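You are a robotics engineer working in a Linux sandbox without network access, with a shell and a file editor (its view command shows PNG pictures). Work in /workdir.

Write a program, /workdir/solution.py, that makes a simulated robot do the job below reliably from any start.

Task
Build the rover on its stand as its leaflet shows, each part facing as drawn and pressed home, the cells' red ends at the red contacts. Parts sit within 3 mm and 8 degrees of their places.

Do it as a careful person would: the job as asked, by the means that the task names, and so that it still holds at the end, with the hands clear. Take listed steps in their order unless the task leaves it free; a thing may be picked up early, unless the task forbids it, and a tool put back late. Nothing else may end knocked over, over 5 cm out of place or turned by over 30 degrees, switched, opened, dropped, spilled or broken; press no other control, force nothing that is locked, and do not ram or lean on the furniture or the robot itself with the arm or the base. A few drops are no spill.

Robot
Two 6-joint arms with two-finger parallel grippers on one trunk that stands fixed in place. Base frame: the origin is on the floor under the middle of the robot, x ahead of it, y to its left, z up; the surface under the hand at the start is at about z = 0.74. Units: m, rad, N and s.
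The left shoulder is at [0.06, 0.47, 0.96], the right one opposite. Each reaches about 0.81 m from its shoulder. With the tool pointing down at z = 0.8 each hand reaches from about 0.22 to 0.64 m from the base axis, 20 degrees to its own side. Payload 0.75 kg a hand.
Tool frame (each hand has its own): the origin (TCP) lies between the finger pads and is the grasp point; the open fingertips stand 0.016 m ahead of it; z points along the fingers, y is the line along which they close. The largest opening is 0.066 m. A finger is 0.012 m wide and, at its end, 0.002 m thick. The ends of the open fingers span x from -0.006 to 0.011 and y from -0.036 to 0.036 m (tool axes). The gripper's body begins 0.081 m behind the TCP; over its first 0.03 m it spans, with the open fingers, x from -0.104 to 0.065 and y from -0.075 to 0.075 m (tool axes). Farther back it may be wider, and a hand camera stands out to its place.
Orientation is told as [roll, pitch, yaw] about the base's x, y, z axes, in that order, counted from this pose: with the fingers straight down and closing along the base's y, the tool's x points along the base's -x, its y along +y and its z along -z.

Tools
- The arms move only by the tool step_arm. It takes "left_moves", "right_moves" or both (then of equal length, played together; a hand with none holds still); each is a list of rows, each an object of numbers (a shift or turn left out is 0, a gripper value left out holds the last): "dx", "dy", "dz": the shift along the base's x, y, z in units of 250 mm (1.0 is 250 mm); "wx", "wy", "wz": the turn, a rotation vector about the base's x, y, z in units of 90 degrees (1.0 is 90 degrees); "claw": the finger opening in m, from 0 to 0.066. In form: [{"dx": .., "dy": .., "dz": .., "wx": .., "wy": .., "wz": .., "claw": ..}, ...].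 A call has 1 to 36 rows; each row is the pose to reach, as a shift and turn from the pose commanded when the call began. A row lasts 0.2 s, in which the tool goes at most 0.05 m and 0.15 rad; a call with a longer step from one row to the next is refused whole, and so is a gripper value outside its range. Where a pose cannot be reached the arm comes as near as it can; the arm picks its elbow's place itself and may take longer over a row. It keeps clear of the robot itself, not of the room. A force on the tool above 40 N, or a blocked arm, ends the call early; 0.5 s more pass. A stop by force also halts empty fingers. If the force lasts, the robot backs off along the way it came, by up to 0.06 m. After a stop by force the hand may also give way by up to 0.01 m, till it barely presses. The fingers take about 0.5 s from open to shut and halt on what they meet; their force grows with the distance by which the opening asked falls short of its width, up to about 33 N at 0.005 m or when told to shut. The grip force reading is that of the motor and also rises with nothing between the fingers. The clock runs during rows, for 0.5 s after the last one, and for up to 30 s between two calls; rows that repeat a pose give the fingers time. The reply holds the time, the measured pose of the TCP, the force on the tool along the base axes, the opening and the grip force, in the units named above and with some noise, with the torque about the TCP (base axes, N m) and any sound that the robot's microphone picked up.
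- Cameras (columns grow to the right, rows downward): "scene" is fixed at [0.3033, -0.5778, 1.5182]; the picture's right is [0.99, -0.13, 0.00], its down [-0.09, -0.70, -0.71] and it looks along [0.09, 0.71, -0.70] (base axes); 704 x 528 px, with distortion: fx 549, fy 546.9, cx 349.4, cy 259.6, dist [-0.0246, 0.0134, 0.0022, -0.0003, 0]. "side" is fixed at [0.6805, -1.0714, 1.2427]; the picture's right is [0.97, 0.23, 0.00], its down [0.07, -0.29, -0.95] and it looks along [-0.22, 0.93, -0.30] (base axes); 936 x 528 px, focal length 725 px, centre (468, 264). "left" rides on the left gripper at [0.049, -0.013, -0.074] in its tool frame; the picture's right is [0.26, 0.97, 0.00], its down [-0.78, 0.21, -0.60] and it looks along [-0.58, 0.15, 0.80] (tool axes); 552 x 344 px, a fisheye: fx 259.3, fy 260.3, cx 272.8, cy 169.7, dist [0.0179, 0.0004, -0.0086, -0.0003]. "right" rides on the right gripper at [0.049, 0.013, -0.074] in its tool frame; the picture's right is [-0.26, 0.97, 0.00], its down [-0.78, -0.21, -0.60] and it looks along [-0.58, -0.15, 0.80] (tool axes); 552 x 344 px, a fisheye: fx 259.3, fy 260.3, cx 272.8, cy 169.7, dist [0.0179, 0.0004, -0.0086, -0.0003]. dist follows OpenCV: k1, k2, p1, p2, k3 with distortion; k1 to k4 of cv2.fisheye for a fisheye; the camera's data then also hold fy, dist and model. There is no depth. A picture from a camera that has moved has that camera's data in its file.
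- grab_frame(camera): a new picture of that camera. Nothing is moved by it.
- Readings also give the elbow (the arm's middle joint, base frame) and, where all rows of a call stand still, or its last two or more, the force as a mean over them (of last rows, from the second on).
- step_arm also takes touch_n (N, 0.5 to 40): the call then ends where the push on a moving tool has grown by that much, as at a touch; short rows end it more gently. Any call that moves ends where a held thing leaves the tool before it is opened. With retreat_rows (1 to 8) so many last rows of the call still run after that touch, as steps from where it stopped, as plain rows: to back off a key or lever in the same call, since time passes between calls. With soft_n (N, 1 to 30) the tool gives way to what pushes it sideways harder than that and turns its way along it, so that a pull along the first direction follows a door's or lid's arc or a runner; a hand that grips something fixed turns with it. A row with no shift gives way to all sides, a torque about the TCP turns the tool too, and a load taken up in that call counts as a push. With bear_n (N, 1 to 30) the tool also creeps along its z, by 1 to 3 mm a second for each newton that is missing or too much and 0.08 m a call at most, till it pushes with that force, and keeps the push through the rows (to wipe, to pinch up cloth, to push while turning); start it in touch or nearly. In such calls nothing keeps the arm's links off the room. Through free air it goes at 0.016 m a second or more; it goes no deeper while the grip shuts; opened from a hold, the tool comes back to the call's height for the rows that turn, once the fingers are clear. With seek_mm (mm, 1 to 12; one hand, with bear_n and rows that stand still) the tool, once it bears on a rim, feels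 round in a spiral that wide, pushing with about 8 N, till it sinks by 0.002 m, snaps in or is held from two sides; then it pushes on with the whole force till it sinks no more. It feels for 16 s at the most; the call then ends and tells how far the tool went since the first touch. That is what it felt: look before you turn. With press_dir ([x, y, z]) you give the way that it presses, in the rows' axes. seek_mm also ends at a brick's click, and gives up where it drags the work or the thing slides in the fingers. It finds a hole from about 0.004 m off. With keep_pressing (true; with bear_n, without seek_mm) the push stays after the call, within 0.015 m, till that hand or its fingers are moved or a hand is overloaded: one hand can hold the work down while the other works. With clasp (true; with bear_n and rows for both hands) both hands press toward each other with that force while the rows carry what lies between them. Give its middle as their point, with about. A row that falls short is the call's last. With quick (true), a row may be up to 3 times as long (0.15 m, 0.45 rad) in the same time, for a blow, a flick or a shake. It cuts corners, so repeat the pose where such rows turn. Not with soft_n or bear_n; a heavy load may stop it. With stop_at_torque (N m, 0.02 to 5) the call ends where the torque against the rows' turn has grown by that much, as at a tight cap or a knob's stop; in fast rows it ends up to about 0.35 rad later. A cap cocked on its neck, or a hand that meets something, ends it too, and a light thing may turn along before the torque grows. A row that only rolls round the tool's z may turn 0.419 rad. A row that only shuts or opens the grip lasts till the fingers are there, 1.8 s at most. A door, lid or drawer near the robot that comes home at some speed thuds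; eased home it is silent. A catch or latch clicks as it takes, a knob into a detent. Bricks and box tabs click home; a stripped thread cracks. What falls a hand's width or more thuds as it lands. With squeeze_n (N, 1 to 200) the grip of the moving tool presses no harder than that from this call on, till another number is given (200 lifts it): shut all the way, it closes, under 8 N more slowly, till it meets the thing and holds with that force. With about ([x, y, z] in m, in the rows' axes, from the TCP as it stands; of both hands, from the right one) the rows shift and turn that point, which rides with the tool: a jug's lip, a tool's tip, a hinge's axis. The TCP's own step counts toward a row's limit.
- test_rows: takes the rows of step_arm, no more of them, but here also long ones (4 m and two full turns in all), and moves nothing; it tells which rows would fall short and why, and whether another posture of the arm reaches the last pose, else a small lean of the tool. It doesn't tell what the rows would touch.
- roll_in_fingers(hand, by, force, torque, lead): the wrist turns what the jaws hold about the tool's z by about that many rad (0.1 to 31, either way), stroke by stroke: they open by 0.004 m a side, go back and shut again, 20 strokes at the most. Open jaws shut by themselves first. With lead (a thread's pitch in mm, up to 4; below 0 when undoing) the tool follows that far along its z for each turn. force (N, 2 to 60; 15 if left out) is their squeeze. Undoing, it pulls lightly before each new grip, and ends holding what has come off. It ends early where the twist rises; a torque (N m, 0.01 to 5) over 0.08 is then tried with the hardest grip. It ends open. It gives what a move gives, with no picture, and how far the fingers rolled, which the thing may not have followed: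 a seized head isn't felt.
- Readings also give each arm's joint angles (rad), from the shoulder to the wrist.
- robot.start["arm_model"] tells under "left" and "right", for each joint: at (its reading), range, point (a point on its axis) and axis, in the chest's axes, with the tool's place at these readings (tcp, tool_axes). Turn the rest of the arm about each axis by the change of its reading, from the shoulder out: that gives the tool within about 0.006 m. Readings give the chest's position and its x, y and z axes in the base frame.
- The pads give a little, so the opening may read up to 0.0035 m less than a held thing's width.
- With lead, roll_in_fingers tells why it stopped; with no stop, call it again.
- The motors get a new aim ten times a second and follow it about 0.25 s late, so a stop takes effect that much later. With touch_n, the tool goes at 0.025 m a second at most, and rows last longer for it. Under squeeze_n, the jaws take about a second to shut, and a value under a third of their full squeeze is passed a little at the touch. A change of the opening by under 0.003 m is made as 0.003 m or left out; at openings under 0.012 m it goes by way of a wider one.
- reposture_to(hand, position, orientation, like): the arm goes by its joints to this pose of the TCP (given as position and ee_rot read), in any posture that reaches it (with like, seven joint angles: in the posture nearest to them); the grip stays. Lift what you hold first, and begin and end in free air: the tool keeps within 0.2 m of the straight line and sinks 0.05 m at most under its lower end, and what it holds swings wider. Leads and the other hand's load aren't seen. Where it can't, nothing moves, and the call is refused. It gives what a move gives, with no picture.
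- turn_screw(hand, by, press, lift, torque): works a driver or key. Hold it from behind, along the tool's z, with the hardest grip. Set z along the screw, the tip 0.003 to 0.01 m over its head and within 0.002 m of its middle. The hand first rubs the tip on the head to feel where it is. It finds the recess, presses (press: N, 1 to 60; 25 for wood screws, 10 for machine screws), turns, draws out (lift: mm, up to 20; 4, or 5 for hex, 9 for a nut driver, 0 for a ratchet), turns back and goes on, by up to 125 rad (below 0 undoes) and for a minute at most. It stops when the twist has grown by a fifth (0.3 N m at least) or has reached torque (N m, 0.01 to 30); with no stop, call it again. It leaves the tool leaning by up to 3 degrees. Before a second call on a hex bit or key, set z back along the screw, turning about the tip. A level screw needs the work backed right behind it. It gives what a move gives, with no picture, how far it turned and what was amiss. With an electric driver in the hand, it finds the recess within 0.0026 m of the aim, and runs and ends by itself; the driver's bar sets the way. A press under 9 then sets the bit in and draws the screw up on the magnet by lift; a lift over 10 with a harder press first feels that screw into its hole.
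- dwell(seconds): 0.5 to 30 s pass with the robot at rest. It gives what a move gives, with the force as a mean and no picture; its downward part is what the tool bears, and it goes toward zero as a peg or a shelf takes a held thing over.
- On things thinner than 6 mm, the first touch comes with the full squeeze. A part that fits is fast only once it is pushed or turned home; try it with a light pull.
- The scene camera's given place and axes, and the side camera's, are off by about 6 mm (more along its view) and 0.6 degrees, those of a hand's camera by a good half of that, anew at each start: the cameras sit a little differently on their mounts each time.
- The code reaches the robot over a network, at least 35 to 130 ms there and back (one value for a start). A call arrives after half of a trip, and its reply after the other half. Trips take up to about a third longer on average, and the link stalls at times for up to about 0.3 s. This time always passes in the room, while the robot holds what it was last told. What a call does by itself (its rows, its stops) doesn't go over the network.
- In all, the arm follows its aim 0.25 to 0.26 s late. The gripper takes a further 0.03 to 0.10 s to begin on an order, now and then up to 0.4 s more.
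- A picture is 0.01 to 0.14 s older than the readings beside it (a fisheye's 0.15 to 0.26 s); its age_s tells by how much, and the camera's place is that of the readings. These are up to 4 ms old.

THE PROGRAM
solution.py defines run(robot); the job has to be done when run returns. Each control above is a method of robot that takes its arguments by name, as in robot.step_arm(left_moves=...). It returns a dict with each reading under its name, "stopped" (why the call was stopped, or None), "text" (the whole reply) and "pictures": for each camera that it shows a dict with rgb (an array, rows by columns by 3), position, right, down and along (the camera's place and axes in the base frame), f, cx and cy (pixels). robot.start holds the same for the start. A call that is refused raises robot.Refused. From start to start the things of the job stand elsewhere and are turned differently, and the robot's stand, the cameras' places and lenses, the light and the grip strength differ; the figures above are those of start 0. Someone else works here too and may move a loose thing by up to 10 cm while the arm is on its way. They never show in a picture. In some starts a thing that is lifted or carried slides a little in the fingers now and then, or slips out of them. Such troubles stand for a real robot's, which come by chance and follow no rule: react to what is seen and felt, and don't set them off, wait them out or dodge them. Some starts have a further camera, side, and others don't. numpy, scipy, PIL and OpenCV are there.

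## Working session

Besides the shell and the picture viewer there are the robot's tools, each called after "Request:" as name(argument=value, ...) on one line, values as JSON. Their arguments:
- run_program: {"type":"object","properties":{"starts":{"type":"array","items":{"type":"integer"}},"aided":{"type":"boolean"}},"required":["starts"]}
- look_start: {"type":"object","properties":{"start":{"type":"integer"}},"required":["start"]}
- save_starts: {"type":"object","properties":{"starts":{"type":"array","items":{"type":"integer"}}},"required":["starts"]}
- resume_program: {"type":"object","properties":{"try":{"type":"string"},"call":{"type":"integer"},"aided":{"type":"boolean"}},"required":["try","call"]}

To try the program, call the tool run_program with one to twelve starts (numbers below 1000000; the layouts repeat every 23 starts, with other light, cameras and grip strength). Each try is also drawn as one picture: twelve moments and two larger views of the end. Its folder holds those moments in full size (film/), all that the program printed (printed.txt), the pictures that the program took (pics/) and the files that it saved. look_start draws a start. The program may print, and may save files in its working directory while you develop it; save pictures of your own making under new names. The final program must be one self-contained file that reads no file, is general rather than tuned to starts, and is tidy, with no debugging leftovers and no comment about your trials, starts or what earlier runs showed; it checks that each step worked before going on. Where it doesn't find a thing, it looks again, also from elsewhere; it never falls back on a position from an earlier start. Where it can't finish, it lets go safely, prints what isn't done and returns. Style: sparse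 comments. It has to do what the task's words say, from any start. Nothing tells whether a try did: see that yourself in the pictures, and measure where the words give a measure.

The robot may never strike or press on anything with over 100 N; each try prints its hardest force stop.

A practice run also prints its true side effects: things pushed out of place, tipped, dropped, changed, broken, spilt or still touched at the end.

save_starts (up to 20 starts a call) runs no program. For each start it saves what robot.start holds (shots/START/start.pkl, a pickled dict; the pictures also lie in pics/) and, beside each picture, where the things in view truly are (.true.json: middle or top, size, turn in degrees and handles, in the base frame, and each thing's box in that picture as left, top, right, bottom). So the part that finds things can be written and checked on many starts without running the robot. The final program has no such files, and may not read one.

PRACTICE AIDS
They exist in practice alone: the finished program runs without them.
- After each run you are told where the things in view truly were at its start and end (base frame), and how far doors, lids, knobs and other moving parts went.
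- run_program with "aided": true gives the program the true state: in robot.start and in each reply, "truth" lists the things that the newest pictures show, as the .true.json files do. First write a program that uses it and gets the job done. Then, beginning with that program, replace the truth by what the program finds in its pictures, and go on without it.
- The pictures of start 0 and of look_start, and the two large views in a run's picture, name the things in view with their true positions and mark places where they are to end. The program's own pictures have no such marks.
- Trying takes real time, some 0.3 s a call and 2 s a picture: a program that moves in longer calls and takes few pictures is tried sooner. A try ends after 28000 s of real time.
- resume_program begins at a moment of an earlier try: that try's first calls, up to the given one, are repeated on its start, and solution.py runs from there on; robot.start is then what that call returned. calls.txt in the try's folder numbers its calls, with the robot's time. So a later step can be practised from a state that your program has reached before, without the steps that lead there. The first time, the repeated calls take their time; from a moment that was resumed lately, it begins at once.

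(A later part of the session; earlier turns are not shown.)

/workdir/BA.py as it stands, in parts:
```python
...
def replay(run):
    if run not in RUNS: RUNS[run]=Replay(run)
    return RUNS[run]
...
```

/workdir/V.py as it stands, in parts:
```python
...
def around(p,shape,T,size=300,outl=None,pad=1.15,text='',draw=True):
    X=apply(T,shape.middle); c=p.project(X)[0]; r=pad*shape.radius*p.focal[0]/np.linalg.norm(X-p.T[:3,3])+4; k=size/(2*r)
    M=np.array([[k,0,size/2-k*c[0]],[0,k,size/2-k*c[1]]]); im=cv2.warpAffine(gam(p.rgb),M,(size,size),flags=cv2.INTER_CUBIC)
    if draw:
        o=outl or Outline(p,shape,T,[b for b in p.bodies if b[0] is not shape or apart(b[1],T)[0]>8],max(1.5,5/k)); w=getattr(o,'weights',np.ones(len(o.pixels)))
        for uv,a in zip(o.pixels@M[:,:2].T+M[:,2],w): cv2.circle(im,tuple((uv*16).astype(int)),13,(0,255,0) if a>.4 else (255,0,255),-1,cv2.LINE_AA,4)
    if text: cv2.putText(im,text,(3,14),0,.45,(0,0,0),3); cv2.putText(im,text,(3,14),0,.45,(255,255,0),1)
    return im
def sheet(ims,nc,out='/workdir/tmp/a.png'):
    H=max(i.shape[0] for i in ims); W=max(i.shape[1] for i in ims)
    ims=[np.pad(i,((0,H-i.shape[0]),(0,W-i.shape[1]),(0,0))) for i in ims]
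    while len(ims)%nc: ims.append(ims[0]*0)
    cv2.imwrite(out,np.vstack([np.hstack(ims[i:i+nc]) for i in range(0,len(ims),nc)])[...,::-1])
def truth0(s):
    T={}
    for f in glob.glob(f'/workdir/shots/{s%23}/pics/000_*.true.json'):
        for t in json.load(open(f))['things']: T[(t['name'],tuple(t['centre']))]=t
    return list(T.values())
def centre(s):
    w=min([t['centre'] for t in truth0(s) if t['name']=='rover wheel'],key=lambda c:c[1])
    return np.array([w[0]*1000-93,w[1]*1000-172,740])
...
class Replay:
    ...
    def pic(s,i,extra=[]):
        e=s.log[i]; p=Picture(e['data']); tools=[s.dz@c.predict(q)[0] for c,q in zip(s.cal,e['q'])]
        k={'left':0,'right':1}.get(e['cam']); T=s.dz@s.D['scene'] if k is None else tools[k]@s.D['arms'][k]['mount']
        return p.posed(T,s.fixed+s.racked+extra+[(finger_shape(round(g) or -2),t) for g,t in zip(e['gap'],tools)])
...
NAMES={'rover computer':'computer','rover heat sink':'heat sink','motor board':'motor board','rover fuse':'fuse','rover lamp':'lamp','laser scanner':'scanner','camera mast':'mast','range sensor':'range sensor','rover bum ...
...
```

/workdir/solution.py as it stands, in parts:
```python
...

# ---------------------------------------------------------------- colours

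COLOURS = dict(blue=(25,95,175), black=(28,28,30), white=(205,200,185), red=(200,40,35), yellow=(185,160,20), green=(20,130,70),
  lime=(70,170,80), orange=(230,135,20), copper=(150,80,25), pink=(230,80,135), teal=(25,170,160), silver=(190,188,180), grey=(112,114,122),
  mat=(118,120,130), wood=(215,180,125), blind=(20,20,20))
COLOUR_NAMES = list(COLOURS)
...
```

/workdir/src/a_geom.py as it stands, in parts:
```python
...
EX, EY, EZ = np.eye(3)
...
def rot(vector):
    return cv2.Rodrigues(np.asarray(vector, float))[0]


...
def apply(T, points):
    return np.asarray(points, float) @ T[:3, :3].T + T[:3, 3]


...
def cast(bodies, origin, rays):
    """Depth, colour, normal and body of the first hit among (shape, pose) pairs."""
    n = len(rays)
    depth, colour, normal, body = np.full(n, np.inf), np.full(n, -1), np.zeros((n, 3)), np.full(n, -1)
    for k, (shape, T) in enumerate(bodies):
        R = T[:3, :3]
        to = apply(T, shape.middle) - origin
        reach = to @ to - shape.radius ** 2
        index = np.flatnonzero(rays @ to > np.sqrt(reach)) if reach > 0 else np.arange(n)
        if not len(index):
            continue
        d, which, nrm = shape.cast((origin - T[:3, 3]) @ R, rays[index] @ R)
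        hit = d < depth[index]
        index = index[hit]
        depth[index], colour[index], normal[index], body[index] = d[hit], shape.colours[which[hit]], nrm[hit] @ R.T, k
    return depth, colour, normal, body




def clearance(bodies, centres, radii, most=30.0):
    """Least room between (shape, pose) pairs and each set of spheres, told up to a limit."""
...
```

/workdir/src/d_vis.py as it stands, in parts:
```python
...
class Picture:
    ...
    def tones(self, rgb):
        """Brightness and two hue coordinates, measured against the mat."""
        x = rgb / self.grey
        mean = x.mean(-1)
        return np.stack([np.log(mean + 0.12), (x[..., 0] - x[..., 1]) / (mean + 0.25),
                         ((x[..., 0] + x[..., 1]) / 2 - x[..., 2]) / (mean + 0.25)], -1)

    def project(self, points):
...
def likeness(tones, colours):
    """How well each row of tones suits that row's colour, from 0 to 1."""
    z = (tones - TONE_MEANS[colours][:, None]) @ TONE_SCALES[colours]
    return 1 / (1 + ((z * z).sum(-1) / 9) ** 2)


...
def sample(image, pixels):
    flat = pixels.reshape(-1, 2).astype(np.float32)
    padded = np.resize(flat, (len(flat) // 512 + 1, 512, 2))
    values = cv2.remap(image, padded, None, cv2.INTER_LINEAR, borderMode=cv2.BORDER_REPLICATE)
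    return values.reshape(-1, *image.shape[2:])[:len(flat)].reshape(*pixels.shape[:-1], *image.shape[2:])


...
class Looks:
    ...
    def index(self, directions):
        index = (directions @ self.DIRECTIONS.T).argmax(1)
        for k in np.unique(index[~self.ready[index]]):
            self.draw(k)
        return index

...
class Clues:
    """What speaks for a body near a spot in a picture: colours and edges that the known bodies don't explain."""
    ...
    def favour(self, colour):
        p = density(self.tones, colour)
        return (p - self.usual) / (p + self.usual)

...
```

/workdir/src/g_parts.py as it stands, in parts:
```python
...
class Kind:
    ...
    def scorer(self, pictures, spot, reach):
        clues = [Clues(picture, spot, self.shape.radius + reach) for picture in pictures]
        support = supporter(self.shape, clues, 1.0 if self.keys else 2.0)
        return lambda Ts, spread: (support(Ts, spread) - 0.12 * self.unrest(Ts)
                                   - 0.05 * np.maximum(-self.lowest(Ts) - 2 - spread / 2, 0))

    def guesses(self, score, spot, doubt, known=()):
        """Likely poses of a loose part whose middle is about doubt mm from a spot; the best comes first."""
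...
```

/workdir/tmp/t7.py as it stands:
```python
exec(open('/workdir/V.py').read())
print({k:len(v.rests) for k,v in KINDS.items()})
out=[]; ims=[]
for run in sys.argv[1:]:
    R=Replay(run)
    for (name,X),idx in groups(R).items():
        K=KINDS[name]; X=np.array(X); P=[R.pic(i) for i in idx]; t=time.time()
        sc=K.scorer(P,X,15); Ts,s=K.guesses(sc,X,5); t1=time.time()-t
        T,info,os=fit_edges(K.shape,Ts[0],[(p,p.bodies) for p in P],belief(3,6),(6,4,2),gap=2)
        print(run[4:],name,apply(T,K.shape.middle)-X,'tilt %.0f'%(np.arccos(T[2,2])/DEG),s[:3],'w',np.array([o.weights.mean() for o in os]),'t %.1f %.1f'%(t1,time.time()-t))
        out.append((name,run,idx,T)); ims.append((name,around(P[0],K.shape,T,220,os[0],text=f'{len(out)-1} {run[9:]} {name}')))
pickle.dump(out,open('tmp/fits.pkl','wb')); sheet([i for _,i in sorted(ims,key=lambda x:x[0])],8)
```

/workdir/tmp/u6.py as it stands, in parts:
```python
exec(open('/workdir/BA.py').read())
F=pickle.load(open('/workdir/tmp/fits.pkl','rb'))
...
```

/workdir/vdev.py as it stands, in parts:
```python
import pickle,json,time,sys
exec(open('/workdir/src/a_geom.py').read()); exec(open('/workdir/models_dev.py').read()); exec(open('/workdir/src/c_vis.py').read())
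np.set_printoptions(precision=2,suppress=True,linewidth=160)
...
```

View /workdir/tmp/a.png

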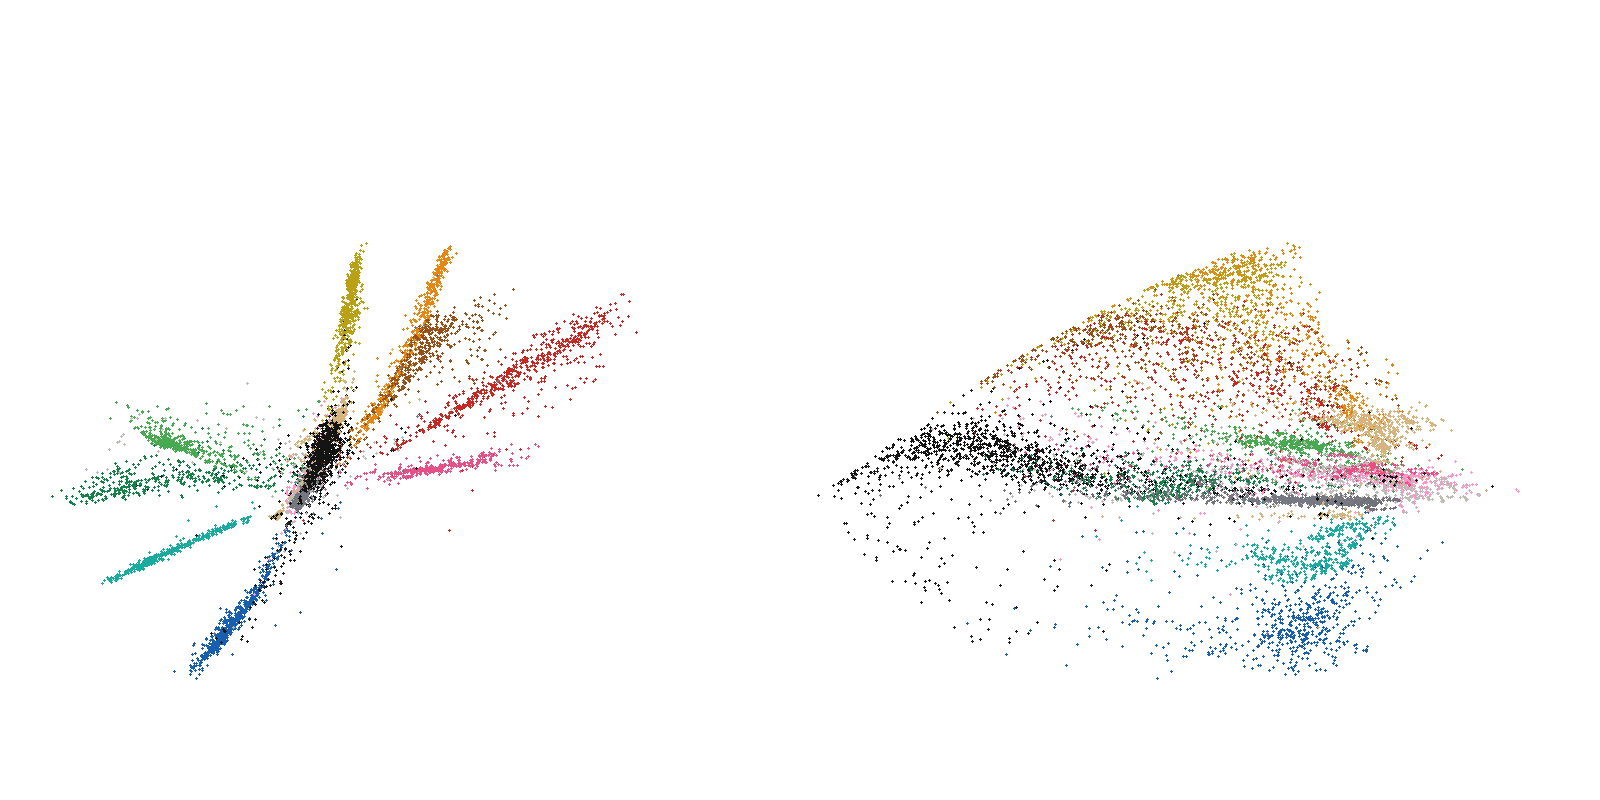

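```bash
cd /workdir; cat > src/a_zcolours.py <<'E'


# ---------------------------------------------------------------- colours

# Against the mat: log brightness and its spread; two hue coordinates, their spread outward and sideways.
COLOURS = dict(
    blue=(-0.04, 0.28, -0.30, -0.54, 0.18, 0.05), black=(-1.10, 0.42, 0.06, 0.10, 0.15, 0.07),
    white=(0.30, 0.32, 0.03, 0.10, 0.06, 0.035), red=(-0.25, 0.38, 0.91, 0.53, 0.30, 0.06),
    yellow=(-0.33, 0.32, 0.22, 0.85, 0.20, 0.05), green=(-0.55, 0.30, -0.63, 0.08, 0.24, 0.06),
    lime=(-0.04, 0.27, -0.53, 0.24, 0.16, 0.05), orange=(-0.06, 0.30, 0.48, 0.70, 0.26, 0.05),
    copper=(-0.50, 0.40, 0.54, 0.63, 0.19, 0.06), pink=(0.18, 0.27, 0.57, 0.14, 0.17, 0.04),
    teal=(0.02, 0.27, -0.57, -0.23, 0.19, 0.04), silver=(0.15, 0.42, 0.03, 0.08, 0.09, 0.06),
    grey=(0.06, 0.32, 0.0, 0.01, 0.04, 0.03), mat=(0.0, 0.22, 0.0, 0.01, 0.04, 0.03),
    wood=(0.31, 0.20, 0.14, 0.29, 0.11, 0.04), blind=(-1.30, 0.37, 0.10, 0.21, 0.10, 0.05))
COLOUR_NAMES = list(COLOURS)
TONE_MEANS = np.array([(light, a, b) for light, _, a, b, _, _ in COLOURS.values()])
TONE_SCALES = np.array([rot(EX * np.arctan2(b, a)) / (spread, outward, sideways)
                        for _, spread, a, b, outward, sideways in COLOURS.values()])


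E
python - <<'E'
s=open('/workdir/src/a_geom.py').read()
s=s.replace("return depth, colour, normal, body\n\n\n\n\n","return depth, colour, normal, body\n\n\n")
s=s.replace("\n\n# ---------------------------------------------------------------- colours\n\n","")
open('/workdir/src/a_geom.py','w').write(s)
s=open('/workdir/src/d_vis.py').read()
s=s.replace("z = (tones - TONE_MEANS[colours][:, None]) @ TONE_SCALES[colours]\n    return 1 / (1 + ((z * z).sum(-1) / 9) ** 2)","z = (tones - TONE_MEANS[colours][:, None]) @ TONE_SCALES[colours]\n    return 1 / (1 + (z * z) @ (1 / 8, 1 / 12, 1 / 24)) ** 2 * 2 / (1 + 1 / (1 + (z * z) @ (1 / 8, 1 / 12, 1 / 24)) ** 2)") if 0 else s.replace("return 1 / (1 + ((z * z).sum(-1) / 9) ** 2)","return 1 / (1 + ((z * z) @ (1 / 9, 1 / 14, 1 / 24)) ** 2)")
open('/workdir/src/d_vis.py','w').write(s)
E
tail -5 src/a_geom.py; python tmp/t7.py 010_start13 010_start0 010_start4 010_start20; python - <<'E'
exec(open('/workdir/V.py').read())
R=Replay('010_start0'); print([(e['cam'][0],*R.pic(i).grey.round().astype(int).tolist()) for i,e in enumerate(R.log) if i%3==0])
E
```

```text
    for k in range(0, len(centres), 100):
        a = centres[k:k + 100]
        squares = (a * a).sum(2)[..., None] - 2 * a @ others.T + (others * others).sum(1)
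        room[k:k + 100] = ((np.sqrt(np.abs(squares)) - sizes).min(2) - radii).min(1)
    return room
{'cell': 3, 'lamp': 4, 'fuse': 4, 'computer': 2, 'motor board': 8, 'heat sink': 3, 'scanner': 4, 'bumper': 4, 'mast': 6, 'range sensor': 7, 'wheel': 2}
start13 lamp [-1.18  0.09  0.41] tilt 1 [1. 1.] w [0.77 0.7  0.75] t 0.6 0.6
start13 scanner [-0.74  0.68  0.52] tilt 0 [1.21] w [0.57 0.63 0.64] t 0.6 0.7
start13 motor board [-1.06  0.65  0.36] tilt 35 [1.68 1.58 1.02] w [0.55 0.51 0.54] t 0.8 0.8
start13 range sensor [-1.55 -0.74  0.47] tilt 88 [1.28 1.21 1.17] w [0.66 0.66 0.67] t 0.7 0.7
start13 lamp [-1.79 -0.22 -0.24] tilt 0 [1.01 1.01 0.64] w [0.78 0.76 0.75] t 0.4 0.5
start13 bumper [-0.16 -0.2  -0.19] tilt 92 [1.59 1.3  1.15] w [0.76 0.6  0.67] t 0.8 0.8
start13 fuse [-0.79 -1.13 -0.17] tilt 90 [1.81 1.73 1.55] w [0.44 0.66 0.46] t 0.7 0.8
start13 mast [-0.86 -1.94 -1.14] tilt 82 [0.85 0.59 0.55] w [0.65 0.56 0.46] t 0.9 1.0
start13 heat sink [-0.31 -2.27 -0.12] tilt 0 [2.03 1.31 1.16] w [0.49 0.49 0.5 ] t 1.0 1.0
start13 computer [-0.11 -2.43  1.03] tilt 0 [1.62 0.73 0.49] w [0.54 0.57 0.54] t 1.0 1.1
start0 fuse [-1.03 -0.07 -0.52] tilt 89 [1.79 1.76 1.73] w [0.51 0.46 0.59] t 0.6 0.6
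start0 lamp [-1.99 -0.11 -0.02] tilt 1 [0.98 0.89 0.72] w [0.72 0.73 0.72] t 0.5 0.5
start0 bumper [-1.22  0.52 -2.59] tilt 0 [1.47 1.28 1.21] w [0.66 0.67 0.58] t 0.6 0.7
start0 mast [-1.5   0.49 -1.61] tilt 85 [0.8  0.67 0.45] w [0.51 0.5  0.57] t 0.7 0.7
start0 range sensor [-0.65  0.49  0.04] tilt 89 [1.52 1.27 1.24] w [0.56 0.71] t 0.4 0.5
start0 motor board [-0.51 -0.52  0.33] tilt 92 [1.23 1.19 0.37] w [0.57 0.53 0.65] t 0.6 0.7
start0 heat sink [-0.44 -0.18 -0.14] tilt 0 [1.95 1.29 1.27] w [0.57 0.44 0.38] t 0.6 0.6
start0 lamp [ 0.07 -0.9  -0.44] tilt 1 [0.98 0.88 0.57] w [0.67 0.73 0.68] t 0.4 0.5
start0 scanner [ 0.22 -1.34 -0.13] tilt 0 [0.62 0.37] w [0.53 0.62 0.17] t 0.5 0.5
start0 computer [ 0.62 -2.1  -0.35] tilt 14 [1.4  0.56 0.52] w [0.46 0.58 0.47] t 0.6 0.7
start4 fuse [-1.27  0.96 -0.72] tilt 85 [1.81 1.74 1.59] w [0.46 0.47 0.53] t 0.5 0.5
start4 mast [ 0.15  0.85 -1.63] tilt 82 [0.6  0.48 0.38] w [0.51 0.4  0.53] t 0.6 0.6
start4 motor board [-1.12 -0.41  0.67] tilt 92 [1.52 1.42 1.39] w [0.58 0.51 0.48] t 0.6 0.6
start4 range sensor [-1.05  0.2   0.33] tilt 90 [1.28 1.26 1.08] w [0.43 0.68 0.52] t 0.5 0.6
start4 lamp [-1.63 -0.17 -0.29] tilt 1 [0.92 0.89 0.85] w [0.76 0.7  0.76] t 0.5 0.5
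start4 lamp [-0.75  0.12 -0.03] tilt 0 [1.   0.76 0.55] w [0.76 0.7  0.65] t 0.4 0.4
start4 bumper [-0.46  0.2  -1.47] tilt 0 [1.68 1.35 1.23] w [0.72 0.62 0.65] t 0.6 0.6
start4 scanner [-0.66 -0.32  0.28] tilt 0 [1.17] w [0.49 0.55 0.54] t 0.4 0.5
start4 heat sink [-1.18 -1.86 -0.26] tilt 0 [2.11 1.37 1.31] w [0.46 0.48 0.53] t 0.5 0.6
start20 range sensor [-10.18  -4.08   1.88] tilt 96 [0.59 0.55 0.53] w [0.63 0.42 0.13] t 0.5 0.6
start20 lamp [-1.8   0.21 -0.72] tilt 1 [1.03 0.99 0.68] w [0.75 0.73 0.76] t 0.4 0.4
start20 lamp [-0.28 -0.64 -0.66] tilt 1 [0.91 0.73] w [0.64 0.71 0.69] t 0.4 0.4
start20 mast [-0.53 -0.38 -1.03] tilt 82 [0.93 0.67 0.54] w [0.55 0.49 0.44] t 0.6 0.6
start20 heat sink [-1.03 -0.67  0.06] tilt 0 [1.87 1.18 1.16] w [0.44 0.41 0.43] t 0.5 0.6
start20 fuse [ 0.09 -0.84 -0.85] tilt 87 [1.82 1.78 1.66] w [0.5  0.59 0.55] t 0.5 0.5
start20 bumper [-1.58  0.57 -1.18] tilt 0 [1.5  1.24 1.22] w [0.47 0.6  0.59] t 0.6 0.6
start20 scanner [ 0.11 -1.59  0.97] tilt 0 [0.9] w [0.5  0.54 0.5 ] t 0.4 0.4
start20 motor board [ 0.11 -1.95  0.1 ] tilt 93 [1.27 0.75 0.59] w [0.58 0.48 0.48] t 0.5 0.6
start20 computer [-0.57 -2.71 -0.09] tilt 0 [2.09 0.65 0.63] w [0.59 0.47 0.55] t 0.5 0.6
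[('s', 117, 120, 118), ('l', 109, 121, 124), ('r', 157, 159, 156), ('l', 113, 124, 127), ('r', 145, 146, 144), ('r', 141, 141, 139), ('r', 135, 136, 135), ('r', 137, 138, 135), ('r', 132, 134, 132), ('r', 126, 128, 126), ('r', 153, 154, 150), ('r', 119, 122, 120), ('r', 131, 133, 131), ('r', 105, 113, 111), ('r', 138, 141, 139), ('l', 100, 110, 113), ('l', 126, 138, 140), ('l', 109, 120, 125), ('l', 113, 123, 127), ('l', 73, 81, 81)]
```

```bash
cd /workdir; cat > tmp/u8.py <<'E'
exec(open('/workdir/BA.py').read())
R=replay('010_start20'); K=KINDS['range sensor']; P=[R.pic(i) for i in (17,18,19)]; X=np.array(R.log[17]['tag'][1]); ims=[]
for k in range(4):
    sc=K.scorer(P,X,15); Ts,s=K.guesses(sc,X,5); print(s,apply(Ts[0],K.shape.middle)-X)
for p in P:
    ims.append(around(p,K.shape,Ts[0],300))
for p in P:
    c=Clues(p,X,40); f=c.favour(COLOUR_NAMES.index('teal')); ims.append(cv2.resize((127+127*np.dstack([f]*3)).astype(np.uint8),(300,300))); print(p.grey,p.tones(sample(p.smooth,p.project(X+(0,0,8)))))
sheet(ims,3)
E
python tmp/u8.py
```

```text
[0.6  0.58 0.56 0.53 0.39 0.2 ] [-0.23  1.04  0.32]
[0.58 0.56 0.52 0.48 0.31 0.3 ] [-8.7  -4.54  1.97]
[0.61 0.58 0.5  0.39 0.32 0.31] [-0.25  0.05 -0.13]
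[0.62 0.58 0.52 0.44 0.32 0.28] [-0.94  0.04 -0.93]
[173.44 170.08 164.54] [[-0.14 -0.66 -0.27]]
[163.33 157.46 154.7 ] [[-0.23 -0.61 -0.24]]
[180.19 171.86 169.43] [[-0.31 -0.74 -0.32]]
```

View /workdir/tmp/a.png

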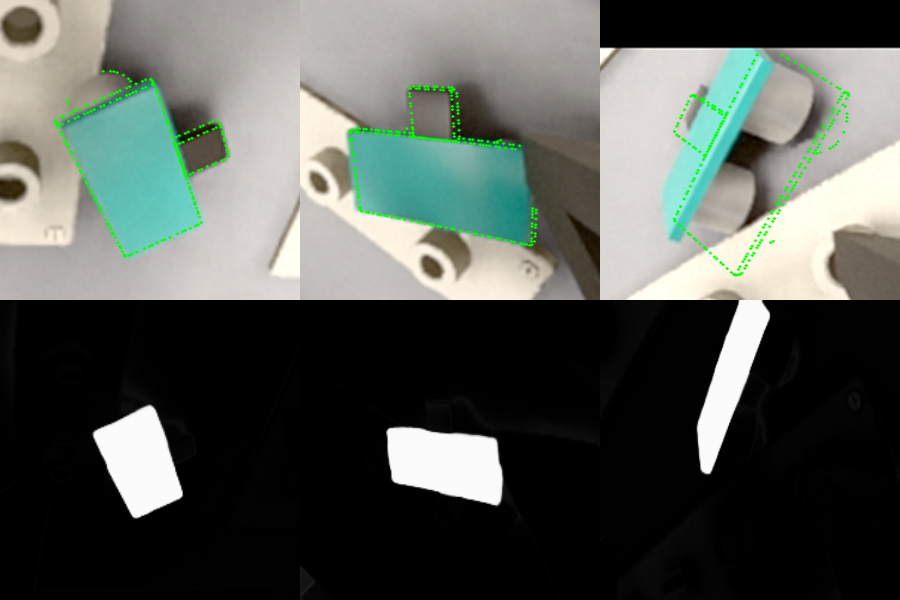

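```bash
cd /workdir
python - <<'E'
exec(open('/workdir/V.py').read())
P={}
for s in range(23):
    c=centre(s)
    for t in truth0(s):
        if t['name'] in NAMES: P.setdefault(NAMES[t['name']],[]).append(np.array(t['centre'])*1000-c)
for k,v in P.items(): print(k,np.min(v,0),np.max(v,0))
print([(s,*centre(s)[:2].round().astype(int).tolist()) for s in range(23)])
E
cat tmp/fake.py
```

```text
wheel [ 93. 172.  31.] [ 93. 310.  31.]
cell [-115.  161.   13.] [-75. 161.  13.]
computer [-163.   58.    8.] [231. 389.  18.]
heat sink [-181.  -99.    8.] [212. 376.   8.]
motor board [-164. -349.    9.] [279. 137.  12.]
fuse [-159. -430.    3.] [270. 104.   6.]
lamp [-185. -406.    7.] [234.  83.  16.]
scanner [-174. -338.   17.] [229. 125.  22.]
mast [-126. -422.    9.] [229. 113.  16.]
range sensor [-162. -385.    7.] [251.  63.  17.]
bumper [-171. -403.    6.] [218.  70.  14.]
[(0, 462, 129), (1, 462, -21), (2, 462, 29), (3, 462, -21), (4, 412, -71), (5, 462, 29), (6, 412, -171), (7, 462, -71), (8, 412, 29), (9, 462, -21), (10, 462, -21), (11, 462, -21), (12, 462, 129), (13, 462, 29), (14, 462, -21), (15, 462, 79), (16, 462, -21), (17, 462, 29), (18, 462, 29), (19, 462, 79), (20, 462, -121), (21, 462, -21), (22, 462, -21)]
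exec(open('/workdir/V.py').read())
class Fake:
    def __init__(s,n):
        s.start=start(n); s.last=dict(s.start); s.n=0
    def step_arm(s,**k):
        r=dict(s.last); r['stopped']=None; r['text']=''
        for h in ('left','right'):
            if h+'_moves' in k:
                rows=k[h+'_moves']; assert len(rows)<=36; T0=pose(np.array(r[h+'_position'])*1000,Rotation.from_euler('xyz',r[h+'_ee_rot']).as_matrix()@TOOL_DOWN); P=T0
                for w in rows:
                    T=nudged(T0,np.array([w[a] for a in ('dx','dy','dz','wx','wy','wz')])*[250,250,250,np.pi/2,np.pi/2,np.pi/2]); a=apart(P,T); assert a[0]<50 and a[1]<.15,a; P=T
                r[h+'_position']=T[:3,3]/1000; r[h+'_ee_rot']=Rotation.from_matrix(T[:3,:3]@TOOL_DOWN).as_euler('xyz'); print(h,len(rows),T[:3,3].round())
        s.last=r; return r
    def grab_frame(s,camera): return s.start
if __name__=='__main__':
    b=Bench(Fake(int(sys.argv[1])),[]); t=time.time()
    try: b.set_up()
    except Trouble as e: print(e)
    print(time.time()-t)
```

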